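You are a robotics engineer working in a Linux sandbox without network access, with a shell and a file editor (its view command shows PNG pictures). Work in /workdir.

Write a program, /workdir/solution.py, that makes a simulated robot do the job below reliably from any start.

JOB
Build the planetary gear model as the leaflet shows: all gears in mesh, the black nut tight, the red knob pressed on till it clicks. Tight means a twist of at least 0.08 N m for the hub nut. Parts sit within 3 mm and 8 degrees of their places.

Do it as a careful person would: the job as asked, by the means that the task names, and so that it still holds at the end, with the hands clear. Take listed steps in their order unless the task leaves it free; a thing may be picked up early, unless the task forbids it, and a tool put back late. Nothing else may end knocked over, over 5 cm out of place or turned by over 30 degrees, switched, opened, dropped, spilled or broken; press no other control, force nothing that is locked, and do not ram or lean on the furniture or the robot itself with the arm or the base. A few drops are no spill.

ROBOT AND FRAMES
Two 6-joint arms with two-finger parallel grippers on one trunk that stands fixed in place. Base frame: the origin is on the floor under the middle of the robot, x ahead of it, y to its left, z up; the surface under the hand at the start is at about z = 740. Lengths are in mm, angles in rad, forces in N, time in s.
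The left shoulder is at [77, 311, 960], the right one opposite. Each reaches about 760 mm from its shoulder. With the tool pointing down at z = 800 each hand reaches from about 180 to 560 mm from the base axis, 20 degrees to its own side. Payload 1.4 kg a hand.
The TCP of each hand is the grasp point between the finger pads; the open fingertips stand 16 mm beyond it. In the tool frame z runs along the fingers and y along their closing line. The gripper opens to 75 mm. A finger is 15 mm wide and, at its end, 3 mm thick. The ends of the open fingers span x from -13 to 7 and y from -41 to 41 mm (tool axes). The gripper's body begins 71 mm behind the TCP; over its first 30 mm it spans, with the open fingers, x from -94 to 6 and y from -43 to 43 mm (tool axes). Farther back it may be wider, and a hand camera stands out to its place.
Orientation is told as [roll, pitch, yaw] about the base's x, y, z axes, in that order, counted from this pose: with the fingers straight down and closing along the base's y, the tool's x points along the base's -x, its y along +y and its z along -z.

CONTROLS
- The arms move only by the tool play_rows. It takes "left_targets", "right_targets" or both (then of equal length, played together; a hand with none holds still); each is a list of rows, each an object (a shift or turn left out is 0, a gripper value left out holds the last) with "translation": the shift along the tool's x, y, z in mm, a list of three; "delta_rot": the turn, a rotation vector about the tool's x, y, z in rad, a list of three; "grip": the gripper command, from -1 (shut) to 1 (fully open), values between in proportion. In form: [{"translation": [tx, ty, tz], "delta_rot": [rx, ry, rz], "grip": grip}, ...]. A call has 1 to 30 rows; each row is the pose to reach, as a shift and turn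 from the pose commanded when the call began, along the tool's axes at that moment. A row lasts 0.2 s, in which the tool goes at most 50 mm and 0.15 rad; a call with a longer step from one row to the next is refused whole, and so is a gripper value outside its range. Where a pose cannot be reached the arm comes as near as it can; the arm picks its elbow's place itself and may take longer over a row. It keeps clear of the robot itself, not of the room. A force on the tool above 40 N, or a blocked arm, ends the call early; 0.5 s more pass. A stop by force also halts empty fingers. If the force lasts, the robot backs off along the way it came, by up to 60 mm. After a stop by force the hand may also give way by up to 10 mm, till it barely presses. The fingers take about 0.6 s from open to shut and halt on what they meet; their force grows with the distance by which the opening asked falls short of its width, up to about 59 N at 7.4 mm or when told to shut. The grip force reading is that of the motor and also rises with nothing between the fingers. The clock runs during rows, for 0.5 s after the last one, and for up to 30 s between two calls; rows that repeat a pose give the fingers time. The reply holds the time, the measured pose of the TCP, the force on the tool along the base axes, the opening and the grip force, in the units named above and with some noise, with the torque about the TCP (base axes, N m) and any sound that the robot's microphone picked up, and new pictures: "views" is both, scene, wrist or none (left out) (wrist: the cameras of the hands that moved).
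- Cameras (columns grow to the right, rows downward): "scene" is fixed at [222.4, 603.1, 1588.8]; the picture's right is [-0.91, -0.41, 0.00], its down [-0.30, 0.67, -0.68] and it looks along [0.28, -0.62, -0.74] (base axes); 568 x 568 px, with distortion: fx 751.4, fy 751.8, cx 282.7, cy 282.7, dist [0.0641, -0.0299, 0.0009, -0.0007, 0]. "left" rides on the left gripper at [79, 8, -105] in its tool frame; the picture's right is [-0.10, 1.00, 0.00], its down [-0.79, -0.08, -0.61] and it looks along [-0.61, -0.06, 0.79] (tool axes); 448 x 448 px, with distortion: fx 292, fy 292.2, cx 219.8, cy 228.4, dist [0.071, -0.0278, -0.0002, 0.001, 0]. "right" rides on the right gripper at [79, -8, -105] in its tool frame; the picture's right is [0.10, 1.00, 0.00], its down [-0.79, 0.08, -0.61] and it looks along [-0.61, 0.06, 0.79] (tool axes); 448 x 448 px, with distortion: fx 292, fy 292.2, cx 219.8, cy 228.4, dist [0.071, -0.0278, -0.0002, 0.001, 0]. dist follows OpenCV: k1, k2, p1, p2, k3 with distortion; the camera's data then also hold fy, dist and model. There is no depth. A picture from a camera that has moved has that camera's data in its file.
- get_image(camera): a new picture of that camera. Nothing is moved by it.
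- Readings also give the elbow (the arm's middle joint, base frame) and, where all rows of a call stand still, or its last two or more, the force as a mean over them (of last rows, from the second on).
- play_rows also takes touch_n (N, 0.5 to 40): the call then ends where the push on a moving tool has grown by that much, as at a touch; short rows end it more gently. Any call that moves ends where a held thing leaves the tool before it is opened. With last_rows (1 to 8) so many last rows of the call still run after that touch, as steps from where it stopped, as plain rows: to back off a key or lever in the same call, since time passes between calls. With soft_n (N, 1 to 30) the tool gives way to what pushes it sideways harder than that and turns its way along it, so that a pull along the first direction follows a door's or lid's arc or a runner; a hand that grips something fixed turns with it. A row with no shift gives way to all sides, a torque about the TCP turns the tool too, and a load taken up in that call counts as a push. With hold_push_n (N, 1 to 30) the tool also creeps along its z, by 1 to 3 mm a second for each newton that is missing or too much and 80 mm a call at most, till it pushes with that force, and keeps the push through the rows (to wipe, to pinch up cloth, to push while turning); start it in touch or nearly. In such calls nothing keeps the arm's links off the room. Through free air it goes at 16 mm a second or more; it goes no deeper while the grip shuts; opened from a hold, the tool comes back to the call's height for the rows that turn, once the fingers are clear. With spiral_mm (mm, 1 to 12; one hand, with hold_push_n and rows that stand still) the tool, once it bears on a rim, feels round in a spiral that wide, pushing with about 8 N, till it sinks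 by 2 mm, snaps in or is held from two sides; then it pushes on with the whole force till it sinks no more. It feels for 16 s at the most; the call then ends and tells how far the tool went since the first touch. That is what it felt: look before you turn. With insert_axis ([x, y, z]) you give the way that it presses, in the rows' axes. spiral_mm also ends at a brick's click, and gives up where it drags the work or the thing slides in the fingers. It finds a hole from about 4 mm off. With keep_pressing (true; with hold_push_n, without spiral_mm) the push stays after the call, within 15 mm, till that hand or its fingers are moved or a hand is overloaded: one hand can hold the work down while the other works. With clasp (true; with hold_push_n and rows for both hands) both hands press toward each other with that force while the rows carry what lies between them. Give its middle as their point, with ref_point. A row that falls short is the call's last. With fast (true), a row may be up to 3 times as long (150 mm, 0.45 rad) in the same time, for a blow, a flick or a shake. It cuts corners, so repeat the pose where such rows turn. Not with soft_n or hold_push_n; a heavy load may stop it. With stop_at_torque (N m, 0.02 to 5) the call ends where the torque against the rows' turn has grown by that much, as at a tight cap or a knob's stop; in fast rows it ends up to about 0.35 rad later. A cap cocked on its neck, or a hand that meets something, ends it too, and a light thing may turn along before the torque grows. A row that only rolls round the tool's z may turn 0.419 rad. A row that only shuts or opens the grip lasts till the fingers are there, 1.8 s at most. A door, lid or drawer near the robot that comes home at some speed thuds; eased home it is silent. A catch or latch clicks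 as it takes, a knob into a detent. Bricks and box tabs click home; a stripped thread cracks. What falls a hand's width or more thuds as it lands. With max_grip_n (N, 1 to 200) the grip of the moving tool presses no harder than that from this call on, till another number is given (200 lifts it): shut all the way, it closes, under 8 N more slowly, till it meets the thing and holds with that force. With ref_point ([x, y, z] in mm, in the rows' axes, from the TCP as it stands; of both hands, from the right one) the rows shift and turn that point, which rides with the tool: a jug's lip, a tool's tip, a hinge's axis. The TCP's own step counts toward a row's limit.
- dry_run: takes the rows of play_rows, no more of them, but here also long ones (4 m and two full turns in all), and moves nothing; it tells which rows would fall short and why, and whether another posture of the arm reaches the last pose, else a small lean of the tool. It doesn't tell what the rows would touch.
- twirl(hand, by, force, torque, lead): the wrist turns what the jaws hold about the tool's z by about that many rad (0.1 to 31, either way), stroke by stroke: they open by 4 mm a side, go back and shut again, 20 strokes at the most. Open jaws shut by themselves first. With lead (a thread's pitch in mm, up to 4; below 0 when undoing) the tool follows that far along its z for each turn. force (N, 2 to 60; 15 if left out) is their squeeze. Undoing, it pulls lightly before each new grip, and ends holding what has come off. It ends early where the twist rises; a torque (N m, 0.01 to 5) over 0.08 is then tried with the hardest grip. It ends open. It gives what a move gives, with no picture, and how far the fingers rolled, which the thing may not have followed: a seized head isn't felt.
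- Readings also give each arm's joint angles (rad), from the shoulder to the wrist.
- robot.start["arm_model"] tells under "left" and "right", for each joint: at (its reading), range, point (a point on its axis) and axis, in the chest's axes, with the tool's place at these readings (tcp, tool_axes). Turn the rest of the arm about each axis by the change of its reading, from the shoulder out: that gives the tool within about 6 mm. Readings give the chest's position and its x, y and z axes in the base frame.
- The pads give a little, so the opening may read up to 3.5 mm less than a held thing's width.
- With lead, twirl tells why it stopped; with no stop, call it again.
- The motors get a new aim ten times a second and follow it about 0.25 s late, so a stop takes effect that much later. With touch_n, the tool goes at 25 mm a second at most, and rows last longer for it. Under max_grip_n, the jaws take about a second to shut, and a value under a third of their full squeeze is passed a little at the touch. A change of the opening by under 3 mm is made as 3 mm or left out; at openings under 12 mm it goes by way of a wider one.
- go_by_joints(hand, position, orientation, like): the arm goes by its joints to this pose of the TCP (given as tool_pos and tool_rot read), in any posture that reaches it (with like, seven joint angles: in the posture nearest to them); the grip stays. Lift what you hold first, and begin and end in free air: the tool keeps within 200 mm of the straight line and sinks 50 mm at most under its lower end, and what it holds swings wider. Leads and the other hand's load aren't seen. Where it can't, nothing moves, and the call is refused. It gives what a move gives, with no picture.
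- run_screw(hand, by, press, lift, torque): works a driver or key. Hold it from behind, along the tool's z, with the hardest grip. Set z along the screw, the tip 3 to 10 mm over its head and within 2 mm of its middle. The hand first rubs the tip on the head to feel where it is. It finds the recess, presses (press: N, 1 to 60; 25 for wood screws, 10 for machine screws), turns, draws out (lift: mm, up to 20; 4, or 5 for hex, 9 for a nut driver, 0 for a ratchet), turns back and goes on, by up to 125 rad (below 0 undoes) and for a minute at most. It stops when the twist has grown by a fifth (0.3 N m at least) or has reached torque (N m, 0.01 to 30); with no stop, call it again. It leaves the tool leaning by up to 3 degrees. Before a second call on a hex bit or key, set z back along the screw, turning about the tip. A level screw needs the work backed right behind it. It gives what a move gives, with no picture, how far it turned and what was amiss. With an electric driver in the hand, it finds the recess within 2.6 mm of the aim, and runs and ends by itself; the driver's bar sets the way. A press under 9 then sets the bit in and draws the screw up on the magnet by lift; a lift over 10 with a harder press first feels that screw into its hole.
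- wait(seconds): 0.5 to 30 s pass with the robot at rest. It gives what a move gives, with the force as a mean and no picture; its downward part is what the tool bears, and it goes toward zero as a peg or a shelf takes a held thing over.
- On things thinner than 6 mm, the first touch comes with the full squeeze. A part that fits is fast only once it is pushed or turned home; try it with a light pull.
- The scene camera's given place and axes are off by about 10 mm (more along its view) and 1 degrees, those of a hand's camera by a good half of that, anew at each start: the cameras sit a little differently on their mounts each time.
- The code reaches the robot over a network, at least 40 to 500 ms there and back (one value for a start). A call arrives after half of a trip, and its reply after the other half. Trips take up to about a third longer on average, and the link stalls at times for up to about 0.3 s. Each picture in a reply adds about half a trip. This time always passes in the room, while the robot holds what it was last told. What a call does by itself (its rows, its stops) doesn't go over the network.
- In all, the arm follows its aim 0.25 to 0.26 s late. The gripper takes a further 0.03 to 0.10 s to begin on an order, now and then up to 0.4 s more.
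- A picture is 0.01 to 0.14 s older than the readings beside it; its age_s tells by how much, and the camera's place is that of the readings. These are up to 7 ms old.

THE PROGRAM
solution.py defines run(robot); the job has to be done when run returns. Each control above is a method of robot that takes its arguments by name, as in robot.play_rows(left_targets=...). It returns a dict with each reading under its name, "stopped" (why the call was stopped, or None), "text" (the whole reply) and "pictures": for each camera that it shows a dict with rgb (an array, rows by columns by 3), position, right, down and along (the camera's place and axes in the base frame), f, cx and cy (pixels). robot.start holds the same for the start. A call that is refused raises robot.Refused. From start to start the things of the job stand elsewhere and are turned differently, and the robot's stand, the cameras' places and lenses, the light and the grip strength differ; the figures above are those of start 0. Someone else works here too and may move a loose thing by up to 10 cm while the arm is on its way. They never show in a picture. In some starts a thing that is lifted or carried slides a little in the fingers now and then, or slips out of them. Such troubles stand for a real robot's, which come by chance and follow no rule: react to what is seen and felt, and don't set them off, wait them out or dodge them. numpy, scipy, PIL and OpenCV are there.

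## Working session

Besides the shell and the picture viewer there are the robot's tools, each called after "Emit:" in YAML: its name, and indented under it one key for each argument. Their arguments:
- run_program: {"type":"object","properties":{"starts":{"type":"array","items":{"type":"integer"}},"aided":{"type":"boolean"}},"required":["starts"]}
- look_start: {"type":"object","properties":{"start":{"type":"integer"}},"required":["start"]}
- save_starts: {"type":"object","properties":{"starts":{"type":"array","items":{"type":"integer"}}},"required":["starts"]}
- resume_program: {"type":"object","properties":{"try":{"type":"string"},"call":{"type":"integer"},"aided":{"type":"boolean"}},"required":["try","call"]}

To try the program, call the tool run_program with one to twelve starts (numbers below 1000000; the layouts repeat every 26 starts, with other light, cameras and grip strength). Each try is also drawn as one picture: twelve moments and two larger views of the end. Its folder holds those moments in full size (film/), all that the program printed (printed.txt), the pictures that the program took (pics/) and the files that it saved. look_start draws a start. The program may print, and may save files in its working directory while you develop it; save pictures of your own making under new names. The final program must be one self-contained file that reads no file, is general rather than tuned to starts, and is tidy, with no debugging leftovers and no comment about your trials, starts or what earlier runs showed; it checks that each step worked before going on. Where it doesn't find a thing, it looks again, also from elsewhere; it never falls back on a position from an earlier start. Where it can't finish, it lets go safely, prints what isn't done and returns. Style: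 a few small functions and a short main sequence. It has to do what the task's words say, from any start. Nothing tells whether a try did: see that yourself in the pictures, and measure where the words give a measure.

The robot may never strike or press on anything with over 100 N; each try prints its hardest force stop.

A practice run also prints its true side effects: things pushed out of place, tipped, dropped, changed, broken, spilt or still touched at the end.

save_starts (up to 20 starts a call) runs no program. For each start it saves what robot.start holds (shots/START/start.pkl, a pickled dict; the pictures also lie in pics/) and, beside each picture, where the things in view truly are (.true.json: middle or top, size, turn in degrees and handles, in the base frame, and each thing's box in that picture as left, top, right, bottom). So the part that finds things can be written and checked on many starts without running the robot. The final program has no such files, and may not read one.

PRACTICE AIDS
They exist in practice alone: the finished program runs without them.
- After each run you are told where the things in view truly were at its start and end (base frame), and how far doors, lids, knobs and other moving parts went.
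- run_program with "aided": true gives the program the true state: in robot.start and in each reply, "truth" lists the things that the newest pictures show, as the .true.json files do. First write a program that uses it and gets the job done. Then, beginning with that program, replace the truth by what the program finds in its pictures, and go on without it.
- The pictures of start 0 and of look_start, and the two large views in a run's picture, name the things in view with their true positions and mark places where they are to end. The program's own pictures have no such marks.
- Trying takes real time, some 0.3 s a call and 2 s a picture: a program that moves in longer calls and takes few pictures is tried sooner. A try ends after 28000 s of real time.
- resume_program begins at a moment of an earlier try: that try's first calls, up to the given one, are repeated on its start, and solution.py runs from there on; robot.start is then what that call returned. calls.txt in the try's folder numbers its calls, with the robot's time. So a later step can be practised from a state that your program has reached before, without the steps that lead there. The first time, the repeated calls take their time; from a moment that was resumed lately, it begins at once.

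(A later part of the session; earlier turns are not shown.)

```bash
cd /workdir; ls; ls src dev; wc -l src/*; cat dev/build.sh; cat src/a_geo.py src/b_shape.py src/c_parts.py
```

```text
__pycache__
dev
pics
runs
shots
solution.py
src
start0
view
dev:
ba_011_start0.pkl
ba_011_start1.pkl
ba_011_start12.pkl
ba_011_start22.pkl
ba_012_start0.pkl
ba_012_start12.pkl
ba_012_start22.pkl
base.py
build.sh
cal3.pkl
cal4.pkl
ed.py
exp1.py
exp2.py
exp3.py
exp4.py
exp5.py
exp6.py
fit_base.pkl
fit_bearing.pkl
fit_crank.pkl
fit_keeper.pkl
fit_knob.pkl
fit_nut.pkl
fit_planet.pkl
fit_ring.pkl
fit_sun.pkl
geo.py
handeye.pkl
kin.py
lib.py
m1.py
m2.py
m3.py
ma.py
mb.py
mb2.py
mc.py
meas.py
mf.py
mf2.py
mf3.py
mg.py
mh.py
mk.py
mn.py
mn2.py
models.py
mounts.pkl
mr.py
see.py
seq.py
show.py
t1.py
t2.py
t3.py
t4.py
t5.py
t6.py
tb.py
tf.py
tp.py

src:
a_geo.py
b_shape.py
c_parts.py
d_see.py
e_kin.py
f_arm.py
g_bench.py
h_plan.py
i_work.py
j_build.py
x_dev.py
y_main.py
z_probe.py
z_res.py
z_try.py
   84 src/a_geo.py
   71 src/b_shape.py
  133 src/c_parts.py
  200 src/d_see.py
   50 src/e_kin.py
  174 src/f_arm.py
  317 src/g_bench.py
  134 src/h_plan.py
  152 src/i_work.py
  228 src/j_build.py
   41 src/x_dev.py
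   38 src/y_main.py
   14 src/z_probe.py
   14 src/z_res.py
   17 src/z_try.py
 1667 total
#!/bin/bash
# usage: build.sh [extra last file]  (dev build keeps '# dev' lines)
cd /workdir/src; cat [a-y]_*.py $1 > ../solution.py; python -m py_compile ../solution.py && wc -l ../solution.py
"""Builds the planetary gear model: every part is found, gripped, lined up and checked by the hand cameras."""
from collections import namedtuple
from contextlib import suppress
from copy import copy
from functools import cached_property, lru_cache, partial
from itertools import product

import cv2
import numpy as np
from scipy import ndimage
from scipy.optimize import least_squares
from scipy.spatial.transform import Rotation


# ---------------------------------------------------------------- frames (4 x 4 matrices; mm and rad)

def turn(vector):
    return cv2.Rodrigues(np.array(vector, float))[0]


def turn_of(frame):
    return Rotation.from_matrix(frame[:3, :3]).as_rotvec()


def pose(position=(0, 0, 0), rotation=np.eye(3)):
    frame = np.eye(4)
    frame[:3, :3], frame[:3, 3] = rotation, position
    return frame


def flat(x=0.0, y=0.0, z=0.0, yaw=0.0):
    return pose([x, y, z], turn([0, 0, yaw]))


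def tipped(pitch):
    return pose(rotation=turn([0, pitch, 0]))


def inv(frame):
    return pose(-frame[:3, :3].T @ frame[:3, 3], frame[:3, :3].T)


def carry(frame, points):
    return np.asarray(points, float) @ frame[:3, :3].T + frame[:3, 3]


def nudged(frame, step):
    """The frame shifted by step[:3] and turned about its own origin by step[3:], both in outer axes."""
    return pose(frame[:3, 3] + step[:3], turn(step[3:]) @ frame[:3, :3])


def gap(start, end):
    """The step that nudges start onto end."""
    return np.r_[end[:3, 3] - start[:3, 3], turn_of(end[:3, :3] @ start[:3, :3].T)]


def raised(frame, height):
    return flat(z=height) @ frame


def yaw_of(frame):
    return np.arctan2(frame[1, 0], frame[0, 0])


def tilt_of(frame):
    return np.arccos(np.clip(frame[2, 2], -1, 1))


def wrap(angle, period=2 * np.pi):
    return (angle + period / 2) % period - period / 2


def length(vector):
    return np.linalg.norm(vector, axis=-1)


def unit(vector):
    return vector / np.maximum(length(vector), 1e-9)[..., None]


def circle(count, period=2 * np.pi):
    return np.arange(count) * period / count


# ---------------------------------------------------------------- shapes

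WOOD, GREY, WHITE, BLACK, ORANGE, YELLOW, BLUE, GREEN, RED, STEEL = range(10)


class Mesh:
    """Quads and their edges, from stacks of closed loops. A solid is (loops, paint of each band)."""

    def __init__(self, *solids):
        quads, paints, ends, sides, count = [], [], [], [], 0
        for loops, paint in solids:
            bands, size = len(loops) - 1, loops.shape[1]
            ahead = np.roll(loops, -1, 1)
            index = count + np.arange(bands * size).reshape(bands, size)
            quads.append(np.stack([loops[:-1], ahead[:-1], ahead[1:], loops[1:]], 2).reshape(-1, 4, 3))
            paints.append(np.repeat(np.broadcast_to(paint, bands), size))
            for far, beside in (ahead[:-1], np.roll(index, 1, 0)), (loops[1:], np.roll(index, 1, 1)):
                ends.append(np.stack([loops[:-1], far], 2).reshape(-1, 2, 3))
                sides.append(np.stack([index, beside], 2).reshape(-1, 2))
            count += bands * size
        self.solids = solids
        self.quads, self.paints = np.concatenate(quads), np.concatenate(paints)
        self.ends, self.sides = np.concatenate(ends), np.concatenate(sides)
        self.normals = unit(np.cross(self.quads[:, 2] - self.quads[:, 0], self.quads[:, 3] - self.quads[:, 1]))
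        one, other = self.sides.T
        self.sharp = ((self.normals[one] * self.normals[other]).sum(1) < 0.8) | (self.paints[one] != self.paints[other])


def joined(placed):
    return Mesh(*[(carry(frame, loops), paint) for mesh, frame in placed for loops, paint in mesh.solids])


def lathe(profile, paint, at=(0, 0), count=36):
    """A turned solid from (radius, z) pairs: out along the bottom, up, and in along the top.
    A negative radius stands for a hexagon of that half width."""
    angles = circle(count)
    loops = []
    for radius, z in profile:
        radii = radius if radius >= 0 else -radius / np.cos(wrap(angles - np.pi / 6, np.pi / 3))
        loops.append(np.c_[at[0] + radii * np.cos(angles), at[1] + radii * np.sin(angles), np.full(count, z)])
    return np.array(loops), paint


def stack(sections, paint, yaw=0.0):
    """A solid from (convex outline, z) sections, bottom first."""
    loops = [np.c_[outline, np.full(len(outline), z)] for outline, z in sections]
    lids = [np.tile(loop.mean(0), (len(loop), 1)) for loop in (loops[0], loops[-1])]
    return carry(flat(yaw=yaw), [lids[0], *loops, lids[1]]), paint


def slab(outline, bottom, top, paint, yaw=0.0):
    return stack([(outline, bottom), (outline, top)], paint, yaw)


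def mirrored(*half):
    """A whole outline from its half at y > 0, given in order of rising x."""
    return np.r_[np.array(half) * [1, -1], np.array(half)[::-1]]


def rounded(half_x, half_y, radius):
    angles = np.linspace(0, np.pi / 2, 6)
    corner = np.c_[half_x - radius + radius * np.cos(angles), half_y - radius + radius * np.sin(angles)]
    return np.r_[corner, corner[::-1] * [-1, 1], -corner, corner[::-1] * [1, -1]]


def teeth(count, outline, height, taper, paint):
    thin = outline * [1, 0.2]
    sections = [(thin, 0), (outline, taper), (outline, height - taper), (thin, height)]
    return [stack(sections, paint, yaw) for yaw in circle(count)]


# ---------------------------------------------------------------- the hand and the parts

TABLE, PLATE = 740.0, 15.0
PINS = [36 * np.array([np.cos(angle), np.sin(angle)]) for angle in circle(3) + np.pi / 2]
POSTS = [(-52, 0), (0, 0), (52, 0)]
TOOTH = mirrored((14.1, 2.5), (17.5, 2.2), (20.4, 0.6))
# A finger's sections in the tool's frame: z, back, front, and its inner and outer face beyond half the opening.
FINGER = [(-71, -80, 7, 2.6, 30), (-46, -55, 7, 1.8, 21.5), (-28.8, -37.6, 7, 1.25, 13.8), (-12.8, -26.6, 7, 0.75, 7.45),
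          (-0.8, -19.5, 6.9, 0.4, 5.4), (7.2, -11.5, 6.9, 0.15, 4), (13.2, -4.9, 6.9, 0, 2.9), (15.7, -2, 3.5, 0, 2.4)]
PAD = np.array([-1.0, 0, 9.5])  # the middle of the round fingertip
BODY = Mesh(slab(mirrored((-94, 80), (9, 80)), -100, -46, BLACK))


def fingers(opening):
    return Mesh(*[stack([(mirrored((back, (outer - inner) / 2), (front, (outer - inner) / 2))
                          + [0, side * (opening + inner + outer) / 2], z) for z, back, front, inner, outer in FINGER], BLACK)
                  for side in (-1, 1)])


@lru_cache(64)
def hand_points(opening):
    """Points on the fingers and, with room to spare, round the gripper's body and the camera, in the tool's frame."""
    points = [(x, y, -63) for x in np.linspace(-102, 10, 11) for y in np.linspace(-50, 50, 10)]
    points += [(x, y, z) for x, z in ((62, -84), (84, -88), (103, -101)) for y in np.linspace(-30, 30, 5)]
    for z in *range(-68, 0, 6), *range(0, 17, 2):
        back, front, inner, outer = [np.interp(z, *np.array(FINGER).T[[0, column]]) for column in range(1, 5)]
        points += [(x, side * (opening / 2 + y), z) for x in np.linspace(back, front, 7)
                   for y in (inner, (inner + outer) / 2, outer) for side in (-1, 1)]
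    return np.array(points)


class Kind:
    """A sort of part: its mesh and colours; the turns (degrees) after which its outline repeats (0 if round) and
    after which it is the same; how many turns between those only its edges tell apart; and how it may lie."""

    def __init__(self, name, solids, colours, period, same, twins=1, rests=(np.eye(4),)):
        self.name, self.mesh, self.colours, self.rests = name, Mesh(*solids), colours, rests
        self.period, self.same, self.twins = np.radians(period), np.radians(same), twins
        self.points = np.unique(self.mesh.quads.reshape(-1, 3).round(), axis=0)
        self.middle = (self.points.min(0) + self.points.max(0)) / 2 * [period == 360, 0, 1]
        self.radius = length((self.points - self.middle)[:, :2]).max()


BASE = Kind("base", [slab(rounded(74.2, 74.2, 7.5), 1.5, PLATE, GREY),
                     lathe([(0, PLATE), (3.8, PLATE), (3.8, 62.8), (2.9, 64), (0, 64)], STEEL, count=18),
                     *[lathe([(0, PLATE), (6, PLATE), (6, 15.4), (3.8, 15.4), (3.8, 39.8), (2.2, 41.5), (0, 41.5)], STEEL, at, 18)
                       for at in PINS]], [GREY, WHITE, BLACK], 90, 360, 4)
RACK = Kind("rack", [slab(rounded(75, 18, 4), 1.5, 5, GREY),
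                     *[lathe([(0, 5), (6.4, 5), (6.4, 12), (2.7, 12), (2.7, 18), (0, 18)], GREY, at, 18) for at in POSTS]],
            [GREY, WHITE, BLACK], 180, 180)
BEARING = Kind("bearing", [lathe([(4.24, 0), (10.73, 0), (10.73, 7), (9, 7), (6.13, 7), (4.24, 7), (4.24, 0)],
                                 [STEEL, STEEL, STEEL, BLACK, STEEL, STEEL])], [GREY, BLACK], 0, 1)
PLANET = Kind("planet", [lathe([(10.8, 0), (14.6, 0), (14.6, 14), (8, 14), (8, 15.5), (4.4, 15.5), (4.4, 8), (10.8, 8), (10.8, 0)], ORANGE),
                         *teeth(12, TOOTH, 14, 2.6, ORANGE)], [ORANGE], 0, 30, 3)
SUN = Kind("sun", [lathe([(4.2, 0), (14.6, 0), (14.6, 15), (10, 15), (10, 27), (-7, 27), (-7, 35), (-6.1, 37), (-4.2, 37), (4.2, 0)], YELLOW),
                   *teeth(12, TOOTH, 15.2, 2.9, YELLOW)], [YELLOW], 0, 60, 6)
RING = Kind("ring", [lathe([(56.9, 0), (64.5, 0), (64.5, 15), (56.9, 15), (56.9, 0)], BLUE, count=72),
                     *teeth(36, mirrored((51.3, 1), (57.2, 3.7)), 15, 2, BLUE)], [BLUE], 0, 10, 3)
KEEPER = Kind("keeper", [lathe([(10.55, 0), (17, 0), (17, 9), (10.55, 9), (10.55, 0)], WHITE),
                         *[lathe([(4.15, 0), (9.5, 0), (9.5, 9), (4.15, 9), (4.15, 0)], WHITE, at, 24) for at in PINS],
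                         *[slab(mirrored((near, 6.5), (far, 6.5)), 0, 9, WHITE, yaw)
                           for yaw in circle(3) + np.pi / 2 for near, far in ((12, 31), (41, 63))]], [WHITE], 120, 120)
CRANK = Kind("crank", [lathe([(-7.3, 0), (13, 0), (13, 10), (-7.3, 10), (-7.3, 0)], GREEN),
                       slab(mirrored((9, 6.8), (57.2, 6.8), (60, 3.9)), 0, 10, GREEN),
                       lathe([(0, 10), (3, 10), (3, 19), (2, 20), (0, 20)], GREEN, (52, 0), 18)], [GREEN], 360, 360)
NUT = Kind("nut", [lathe([(4.35, 0), (8, 0), (8, 3.9), (14.25, 3.9), (14.25, 15), (4.35, 15), (4.35, 0)], BLACK)], [BLACK], 0, 1)
KNOB = Kind("knob", [lathe([(0, 11), (3.8, 11), (3.8, 0), (7.9, 0), (8, 12), (9.4, 15.5), (9.4, 22.5), (7.5, 26), (0, 26)], RED)],
            [RED], 0, 1, rests=(flat(-13, 0, 8) @ tipped(1.5), np.eye(4)))


class Part:
    """A thing on the table. Once it is built in, its seat is its frame in the base's."""

    def __init__(self, kind, frame, lost=False):
        self.kind, self.frame, self.seat, self.lost = kind, frame, None, lost

    @property
    def centre(self):
        return carry(self.frame, self.kind.middle)

    @property
    def points(self):
        return carry(self.frame, self.kind.points)

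    @property
    def sunk(self):
        """How far the arms' errors make it seem to lie under the table's top."""
        return max(TABLE - self.points[:, 2].min(), 0)

    @property
    def placed(self):
        return self.kind.mesh, self.frame


def on_table(frame):
    """The frame of a part set level on the table; only the knob may lie on its side."""
    if tilt_of(frame) < 1:
        return flat(*frame[:2, 3], TABLE, yaw_of(frame))
    return flat(*carry(frame, KNOB.middle)[:2], TABLE, np.arctan2(*frame[1::-1, 2])) @ KNOB.rests[0]


def spun(kind, frame, yaw):
    """The frame of a part turned about the vertical through its middle."""
    middle = pose(carry(frame, kind.middle))
    return middle @ flat(yaw=yaw) @ inv(middle) @ frame


def turned_like(kind, frame, old):
    """Of the frames in which the part is just the same, the one that is turned most like the old one."""
    if tilt_of(frame) > 1:
        return frame
    yaw = yaw_of(inv(frame) @ old)
    return frame @ flat(yaw=yaw - wrap(yaw, kind.same))


class Relief:
    """The height of the parts over the table on a grid of 1 mm, widened by a margin."""

    CORNER, SHAPE = np.array([50, -700]), (900, 1400)

    def __init__(self, parts, margin):
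        quads = np.concatenate([np.zeros((0, 4, 3))] + [carry(part.frame, part.kind.mesh.quads[part.kind.mesh.normals @ part.frame[2, :3] > 0.05])
                                                        for part in parts if not part.lost])
        heights = np.full(self.SHAPE, TABLE, np.float32)
        for quad in quads[quads[:, :, 2].max(1).argsort()]:
            cv2.fillConvexPoly(heights, (quad[:, :2] - self.CORNER)[:, ::-1].round().astype(np.int32), quad[:, 2].max())
        self.heights = cv2.dilate(heights, cv2.getStructuringElement(cv2.MORPH_ELLIPSE if margin < 9 else cv2.MORPH_RECT, (2 * margin + 1,) * 2))

    def headroom(self, points):
        cells = np.clip((points[:, :2] - self.CORNER).round().astype(int), 0, np.subtract(self.SHAPE, 1))
        return (points[:, 2] - self.heights[tuple(cells.T)]).min()
```

```bash
cd /workdir; cat src/d_see.py src/e_kin.py
```

```text
# ---------------------------------------------------------------- pictures

# Colours as log(red / green), log(blue / green) and log brightness, each less that of the table's wood.
SAMPLES = [(WOOD, 0, 0, 0), (WOOD, 0.01, 0, -0.55), (GREY, -0.22, 0.39, -0.3), (WHITE, -0.2, 0.34, 0.4),
           (BLACK, -0.2, 0.37, -1.3), (BLACK, 0, 0.05, -1.45), (ORANGE, 0.5, -0.33, -0.5), (ORANGE, 0.55, -0.33, -1.2),
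           (YELLOW, 0, -0.75, -0.4), (YELLOW, 0, -0.75, -1.1), (BLUE, -0.72, 0.98, -0.5), (BLUE, -0.45, 0.85, -1.2),
           (GREEN, -0.95, -0.22, -0.7), (GREEN, -0.6, -0.25, -1.3), (RED, 0.8, 0.28, -0.6), (RED, 0.68, 0.1, -1.2)]
# MAY_LOOK[paint, colour]: how well a colour seen in a picture suits a paint in light, shade or mirror.
MAY_LOOK = np.eye(10, 9)
MAY_LOOK[[GREY, GREY, WHITE, BLACK, STEEL, STEEL, STEEL], [WHITE, BLACK, GREY, GREY, GREY, WHITE, BLACK]] = 0.8
MAY_LOOK[[ORANGE, YELLOW, BLUE, GREEN, RED, STEEL], [BLACK, BLACK, BLACK, BLACK, BLACK, WOOD]] = 0.4
WIDE = (6, 4, 2, 1, 0.7)  # pixels within which an edge is looked for, round by round
FOUND = 0.36  # the share of its edges that a part has to show


def colours_of(rgb):
    logs = np.log(cv2.GaussianBlur(rgb.astype(np.float32), (0, 0), 0.7) + 8)
    tone = np.stack([logs[..., 0] - logs[..., 1], logs[..., 2] - logs[..., 1], logs.mean(2)], 2)
    some, wood = tone[::3, ::3].reshape(-1, 3), np.array([0.23, -0.4, 4.8])
    for spread in 0.2, 0.12, 0.08:
        alike = (length(some[:, :2] - wood[:2]) < spread) & (some[:, 2] > 4.2)
        if alike.sum() > 200:
            wood = np.median(some[alike], 0)
    samples, weight = np.array(SAMPLES), np.float32([1, 1, 0.45])
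    points = (samples[:, 1:] + wood).astype(np.float32) * weight
    return samples[:, 0].astype(np.uint8)[((tone * weight) @ points.T - (points ** 2).sum(1) / 2).argmax(2)]


class View:
    """A picture, its lens, where the camera stood, and the known things that hide parts of it."""

    def __init__(self, picture):
        self.rgb = picture["rgb"]
        self.light = (self.rgb.astype(np.float32) / 255) ** 2.2
        self.colours = colours_of(self.rgb)
        self.focal = np.array([picture["f"], picture["fy"]])
        self.centre = np.array([picture["cx"], picture["cy"]])
        self.dist = picture["dist"]
        axes = Rotation.from_matrix(np.c_[picture["right"], picture["down"], picture["along"]])
        self.pose = pose(picture["position"], axes.as_matrix())
        self.blockers = []

    def pixels(self, local):
        x, y = np.moveaxis(local[..., :2] / np.maximum(local[..., 2:], 1.0), -1, 0)
        k1, k2, p1, p2, _ = self.dist
        r2 = np.minimum(x * x + y * y, 1.5)
        gain = 1 + k1 * r2 + k2 * r2 * r2 + np.clip(2 * p1 * y + 2 * p2 * x, -0.01, 0.01)
        return np.stack([x * gain + p2 * r2, y * gain + p1 * r2], -1) * self.focal + self.centre

    def project(self, points):
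        return self.pixels(carry(inv(self.pose), points))

    @cached_property
    def open_colours(self):
        return np.where(self.shadow(self.blockers), 9, self.colours).astype(np.uint8)

    def shadow(self, placed):
        """The pixels that these meshes cover."""
        mask = np.zeros(self.colours.shape, np.uint8)
        for mesh, frame in placed:
            for quad in np.clip(self.project(carry(frame, mesh.quads)) * 4, -9000, 9000).round().astype(np.int32):
                cv2.fillConvexPoly(mask, quad, 1, shift=2)
        return mask


def first_hits(rays, placed):
    """Depth, normal and paint of the nearest face on each ray, all in the camera's frame."""
    depth, normal, paint = np.full(len(rays), 1e5), np.zeros((len(rays), 3)), np.full(len(rays), -1)
    for mesh, frame in placed:
        quads, normals = carry(frame, mesh.quads), mesh.normals @ frame[:3, :3].T
        level = (normals * quads[:, 0]).sum(1)
        front = np.flatnonzero(level < -1e-6)
        spots = quads[front, :, :2] / np.maximum(quads[front, :, 2:], 1.0)
        (left, top), (right, bottom) = spots.min(1).T, spots.max(1).T
        ray, face = np.nonzero((rays[:, :1] > left) & (rays[:, :1] < right) & (rays[:, 1:2] > top) & (rays[:, 1:2] < bottom))
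        walls = np.cross(quads[front], np.roll(quads[front], -1, 1))
        inside = (np.einsum("nkj,nj->nk", walls[face], rays[ray]) <= 1e-9).all(1)
        ray, face = ray[inside], front[face[inside]]
        reach = level[face] / (rays[ray] * normals[face]).sum(1)
        np.minimum.at(depth, ray, reach)
        first = reach <= depth[ray]
        normal[ray[first]], paint[ray[first]] = normals[face[first]], mesh.paints[face[first]]
    return depth, normal, paint


class Edges:
    """Points on those edges of a mesh that a view should show, and the edges that it does show beside them."""

    def __init__(self, view, mesh, frame, others=(), spacing=2.0):
        self.view, local = view, inv(view.pose) @ frame
        facing = ((mesh.quads[:, 0] - inv(local)[:3, 3]) * mesh.normals).sum(1) < 0
        one, other = facing[mesh.sides.T]
        ends = carry(local, mesh.ends)
        index = np.flatnonzero(((one != other) | (mesh.sharp & one)) & (ends[:, :, 2] > 30).all(1))
        marks = np.r_[0, np.cumsum(length(np.diff(view.pixels(ends[index]), axis=1)[:, 0]))]
        steps = np.arange(0.5, marks[-1], max(spacing, marks[-1] / 2500))
        which = np.searchsorted(marks, steps) - 1
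        share, index = ((steps - marks[which]) / np.diff(marks)[which])[:, None], index[which]
        points = ends[index, 0] * (1 - share) + ends[index, 1] * share
        at, across = view.pixels(points), unit(np.cross(ends[index, 0], ends[index, 1]) * [1, 1, 0])
        placed = [(m, inv(view.pose) @ f) for m, f in [(mesh, frame), *others, *view.blockers]]
        rays = np.concatenate([points / points[:, 2:] + side * across * 0.1 / view.focal[0] for side in (-1, 1)])
        depth, normal, paint = [np.array(np.split(found, 2)) for found in first_hits(rays, placed)]
        differ = (np.abs(depth[0] - depth[1]) > 1.5) | (paint[0] != paint[1]) | ((normal[0] * normal[1]).sum(1) < 0.8)
        keep = differ & (depth.min(0) > points[:, 2] - 4) & ((at > 3) & (at < len(view.rgb) - 4)).all(1)
        self.at, self.across, self.paints = at[keep], across[keep, :2], paint[:, keep]
        self.points = carry(view.pose, points[keep])
        self.index, self.share = index[keep], share[keep]  # dev

    def slopes(self, frame):
        """Pixels across each edge for each component of a nudge of the frame."""
        here = self.view.project(self.points)
        gain = np.stack([((self.view.project(self.points + 0.01 * axis) - here) * self.across).sum(1) * 100 for axis in np.eye(3)], 1)
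        return np.c_[gain, np.cross(self.points - frame[:3, 3], gain)]

    def seen(self, reach):
        """Offsets of the picture's edges across each point, and how well each suits in contrast and colours."""
        steps = np.arange(-reach - 2, reach + 2.1, 0.5)
        lines = (self.at[:, None] + steps[:, None] * self.across[:, None]).astype(np.float32)
        along = (self.across[:, None, ::-1] * [0.8, -0.8]).astype(np.float32)
        light = sum(cv2.remap(self.view.light, lines + side * along, None, cv2.INTER_CUBIC, borderMode=cv2.BORDER_REPLICATE)
                    for side in (-1, 0, 1)) / 3
        slope = length(ndimage.gaussian_filter1d(light, 1.3, axis=1, order=1))
        before, here, after = slope[:, 3:-5], slope[:, 4:-4], slope[:, 5:-3]
        peak = (here > before) & (here >= after)
        contrast = here / (np.abs(light[:, 4:-4]).mean(2) + 0.01) ** 0.55
        colours = cv2.remap(self.view.colours, lines, None, cv2.INTER_NEAREST, borderMode=cv2.BORDER_REPLICATE)
        strength = peak * contrast ** 2 / (contrast ** 2 + 0.035 ** 2)
        for (paint, opposite), side in zip((self.paints, self.paints[::-1]), (colours[:, :-8], colours[:, 8:])):
            suits = np.where(paint[:, None] < 0, 1 - (side == opposite[:, None]), MAY_LOOK[paint[:, None], side])
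            strength = strength * (0.25 + 0.75 * suits)
        return steps[4:-4] + peak * 0.25 * (before - after) / np.minimum(before - 2 * here + after, -1e-9), strength


def fit(views, mesh, frame, doubt, others=(), widths=(4, 2, 1, 0.7)):
    """The frame in which the mesh's edges best lie on those of the views, and how much of them was found.
    The doubt is that of the first guess, as a nudge."""
    guess, prior = frame, np.diag(1 / np.array(doubt, float) ** 2)
    for width in widths:
        edges = [found for found in (Edges(view, mesh, frame, others) for view in views) if len(found.at)]
        if not edges:
            return frame, 0.0
        slopes = np.concatenate([found.slopes(frame) for found in edges])
        offsets, strength = map(np.concatenate, zip(*(found.seen(np.ceil(3 * width)) for found in edges)))
        step, back = np.zeros(6), prior @ gap(frame, guess)
        for _ in range(8):
            pull = strength * np.exp(-0.5 * ((offsets - (slopes @ step)[:, None]) / width) ** 2)
            support = pull.sum(1) / (pull.sum(1) + 0.3)
            weighted = slopes.T * support / (2 * width) ** 2
            step = np.linalg.solve(weighted @ slopes + prior, weighted @ ((pull * offsets).sum(1) / (pull.sum(1) + 1e-9)) + back)
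        frame = nudged(frame, step)
    return frame, support.sum() / max(len(support), 40)


def top_view(view, corner, shape, height, step):
    """The colours that the view shows in a level plane, on a grid; 9 where it shows none."""
    spots = np.stack([*(np.indices(shape) * step + np.reshape(corner, (2, 1, 1))), np.full(shape, height)], 2)
    return cv2.remap(view.open_colours, view.project(spots).astype(np.float32), None, cv2.INTER_NEAREST, borderValue=9)


def stencil(quads, step):
    """Weights that add up to 1 over a flat shape, and to -1 over a band round it."""
    half, band = int((np.abs(quads).max() + 9) / step), np.ones((int(12 / step) | 1,) * 2)
    inside = np.zeros((2 * half + 1,) * 2, np.float32)
    for quad in ((quads[..., ::-1] / step + half) * 4).round().astype(np.int32):
        cv2.fillConvexPoly(inside, quad, 1, shift=2)
    around = cv2.dilate(inside, band) - inside
    return inside / inside.sum() - around / around.sum()


def search(view, kind, rest, centre, half, step, colours=None, count=1):
    """The best places for a part that lies like rest, within half of the centre, as (score up to 1, frame)."""
    corner, shape = np.subtract(centre[:2], half), tuple(int(2 * size / step) + 1 for size in np.broadcast_to(half, 2))
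    worth = np.float32([-1] + [-0.3] * 8 + [0])
    worth[colours or kind.colours] = 1
    middle = carry(rest, kind.middle)
    level = np.median(carry(rest, kind.points)[:, 2]) if kind is not BASE else PLATE + TABLE
    plane = worth[top_view(view, corner, shape, level, step)]
    slant = np.clip((centre[:2] - view.pose[:2, 3]) / (view.pose[2, 3] - level), -2, 2)
    period = kind.period if tilt_of(rest) < 1 else np.pi
    best, turns = np.zeros(shape, np.float32), np.zeros(shape)
    for yaw in circle(max(1, round(period / 0.13)), period) if (plane > 0).any() else []:
        quads = carry(spun(kind, rest, yaw), kind.mesh.quads) - [*middle[:2], level]
        scores = cv2.filter2D(plane, -1, stencil(quads[..., :2] + quads[..., 2:] * slant, step), borderType=cv2.BORDER_CONSTANT) / 2
        turns[scores > best], best = yaw, np.maximum(scores, best)
    found = []
    for _ in range(count):
        cell = np.unravel_index(best.argmax(), shape)
        found.append((best[cell], flat(*(corner + step * np.array(cell) - middle[:2])) @ spun(kind, rest, turns[cell])))
        cv2.circle(best, (int(cell[1]), int(cell[0])), int(18 / step), 0, -1)
    return found


def fit_part(views, kind, frame, doubt, others=(), widths=WIDE):
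    """Fits a part from the guess and from each of its twins; gives the best frame and support."""
    yaws = circle(kind.twins, kind.same) if tilt_of(frame) < 1 else (0, np.pi)
    tries = [fit(views, kind.mesh, spun(kind, frame, yaw), doubt, others, widths[:-1]) for yaw in yaws]
    return fit(views, kind.mesh, max(tries, key=lambda found: found[1])[0], doubt, others, widths[-2:])


# ---------------------------------------------------------------- the arms' geometry

DOWN = np.diag([-1.0, 1, -1, 1])
UPPER_ARM, FOREARM, WRIST, HAND = 264.0, np.array([245.0, 60.0]), 74.0, np.array([44.0, 0, 166.3])
# Joints are counted so that both arms share them: swing, shoulder, elbow, pitch, lean, roll.
LOW_LIMITS, HIGH_LIMITS = np.array([-2.5, -1.45, -1.05, -3.0, -1.45, -2.0]), np.array([2.5, 2.0, 1.2, -0.1, 1.45, 2.0])


def tool_of(foot, joints):
    """The tool's frame, for an arm whose swing axis passes through foot at the shoulder's height."""
    swing, shoulder, elbow, pitch, lean, roll = joints
    return (flat(*foot, swing) @ flat(20) @ tipped(shoulder) @ flat(z=UPPER_ARM) @ tipped(elbow) @ flat(FOREARM[0], 0, FOREARM[1])
            @ tipped(pitch) @ flat(z=-WRIST) @ pose(rotation=turn([lean, 0, 0])) @ flat(yaw=roll) @ DOWN @ flat(*HAND))


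def joints_of(foot, tools):
    """The joints for one or many tool frames, and how far (rad) they are inside their limits."""
    x, y, z = np.moveaxis(tools[..., :3, 3] - tools[..., :3, :3] @ HAND - foot, -1, 0)
    swing, axes = np.arctan2(y, x), (tools @ DOWN)[..., :3, :3]
    cos, sin = np.cos(swing)[..., None], np.sin(swing)[..., None]
    out, side = cos * axes[..., 0, :] + sin * axes[..., 1, :], cos * axes[..., 1, :] - sin * axes[..., 0, :]
    slope = np.arctan2(out[..., 2], axes[..., 2, 2])
    ahead, up = np.hypot(x, y) - 20 + WRIST * np.sin(slope), z + WRIST * np.cos(slope)
    fore = length(FOREARM)
    bend = np.arccos(np.clip((ahead ** 2 + up ** 2 - UPPER_ARM ** 2 - fore ** 2) / (2 * UPPER_ARM * fore), -1, 1))
    shoulder = np.arctan2(ahead, up) - np.arctan2(fore * np.sin(bend), UPPER_ARM + fore * np.cos(bend))
    elbow = bend - np.arctan2(*FOREARM)
    lean, roll = -np.arcsin(np.clip(side[..., 2], -1, 1)), np.arctan2(side[..., 0], side[..., 1])
    joints = np.stack([swing, shoulder, elbow, slope - shoulder - elbow, lean, roll], -1)
    return joints, np.minimum(joints - LOW_LIMITS, HIGH_LIMITS - joints).min(-1)


def off_trunk(tools):
    """How far (mm) the gripper's back, fingers and camera stay from the space that the robot keeps round its trunk."""
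    x, _, z, _ = np.moveaxis(tools @ np.array([[-70, 0, -92, 1], [-18, 0, -24, 1], [90, 0, -105, 1]]).T, -2, 0)
    return (np.hypot(np.maximum(x - 186, 0), np.maximum(z - 860, 0)) - [50, 30, 10]).min(-1)


def sag(joints):
    """What the links' own weight adds to the joints' readings."""
    upper, fore, hand = np.cumsum(joints[1:4])
    return np.array([0, 10 * np.sin(upper) - 7 * np.cos(fore), 7 * np.cos(fore), -7 * np.sin(hand), 0, 0]) / 1000


def levers(joints, point=(0, 0, 0)):
    """How fast a point of the tool rises with each joint."""
    heights = [carry(tool_of(np.zeros(3), joints + step), point)[2] for step in np.r_[np.zeros((1, 6)), np.eye(6) / 1000]]
    return (np.array(heights[1:]) - heights[0]) * 1000
```

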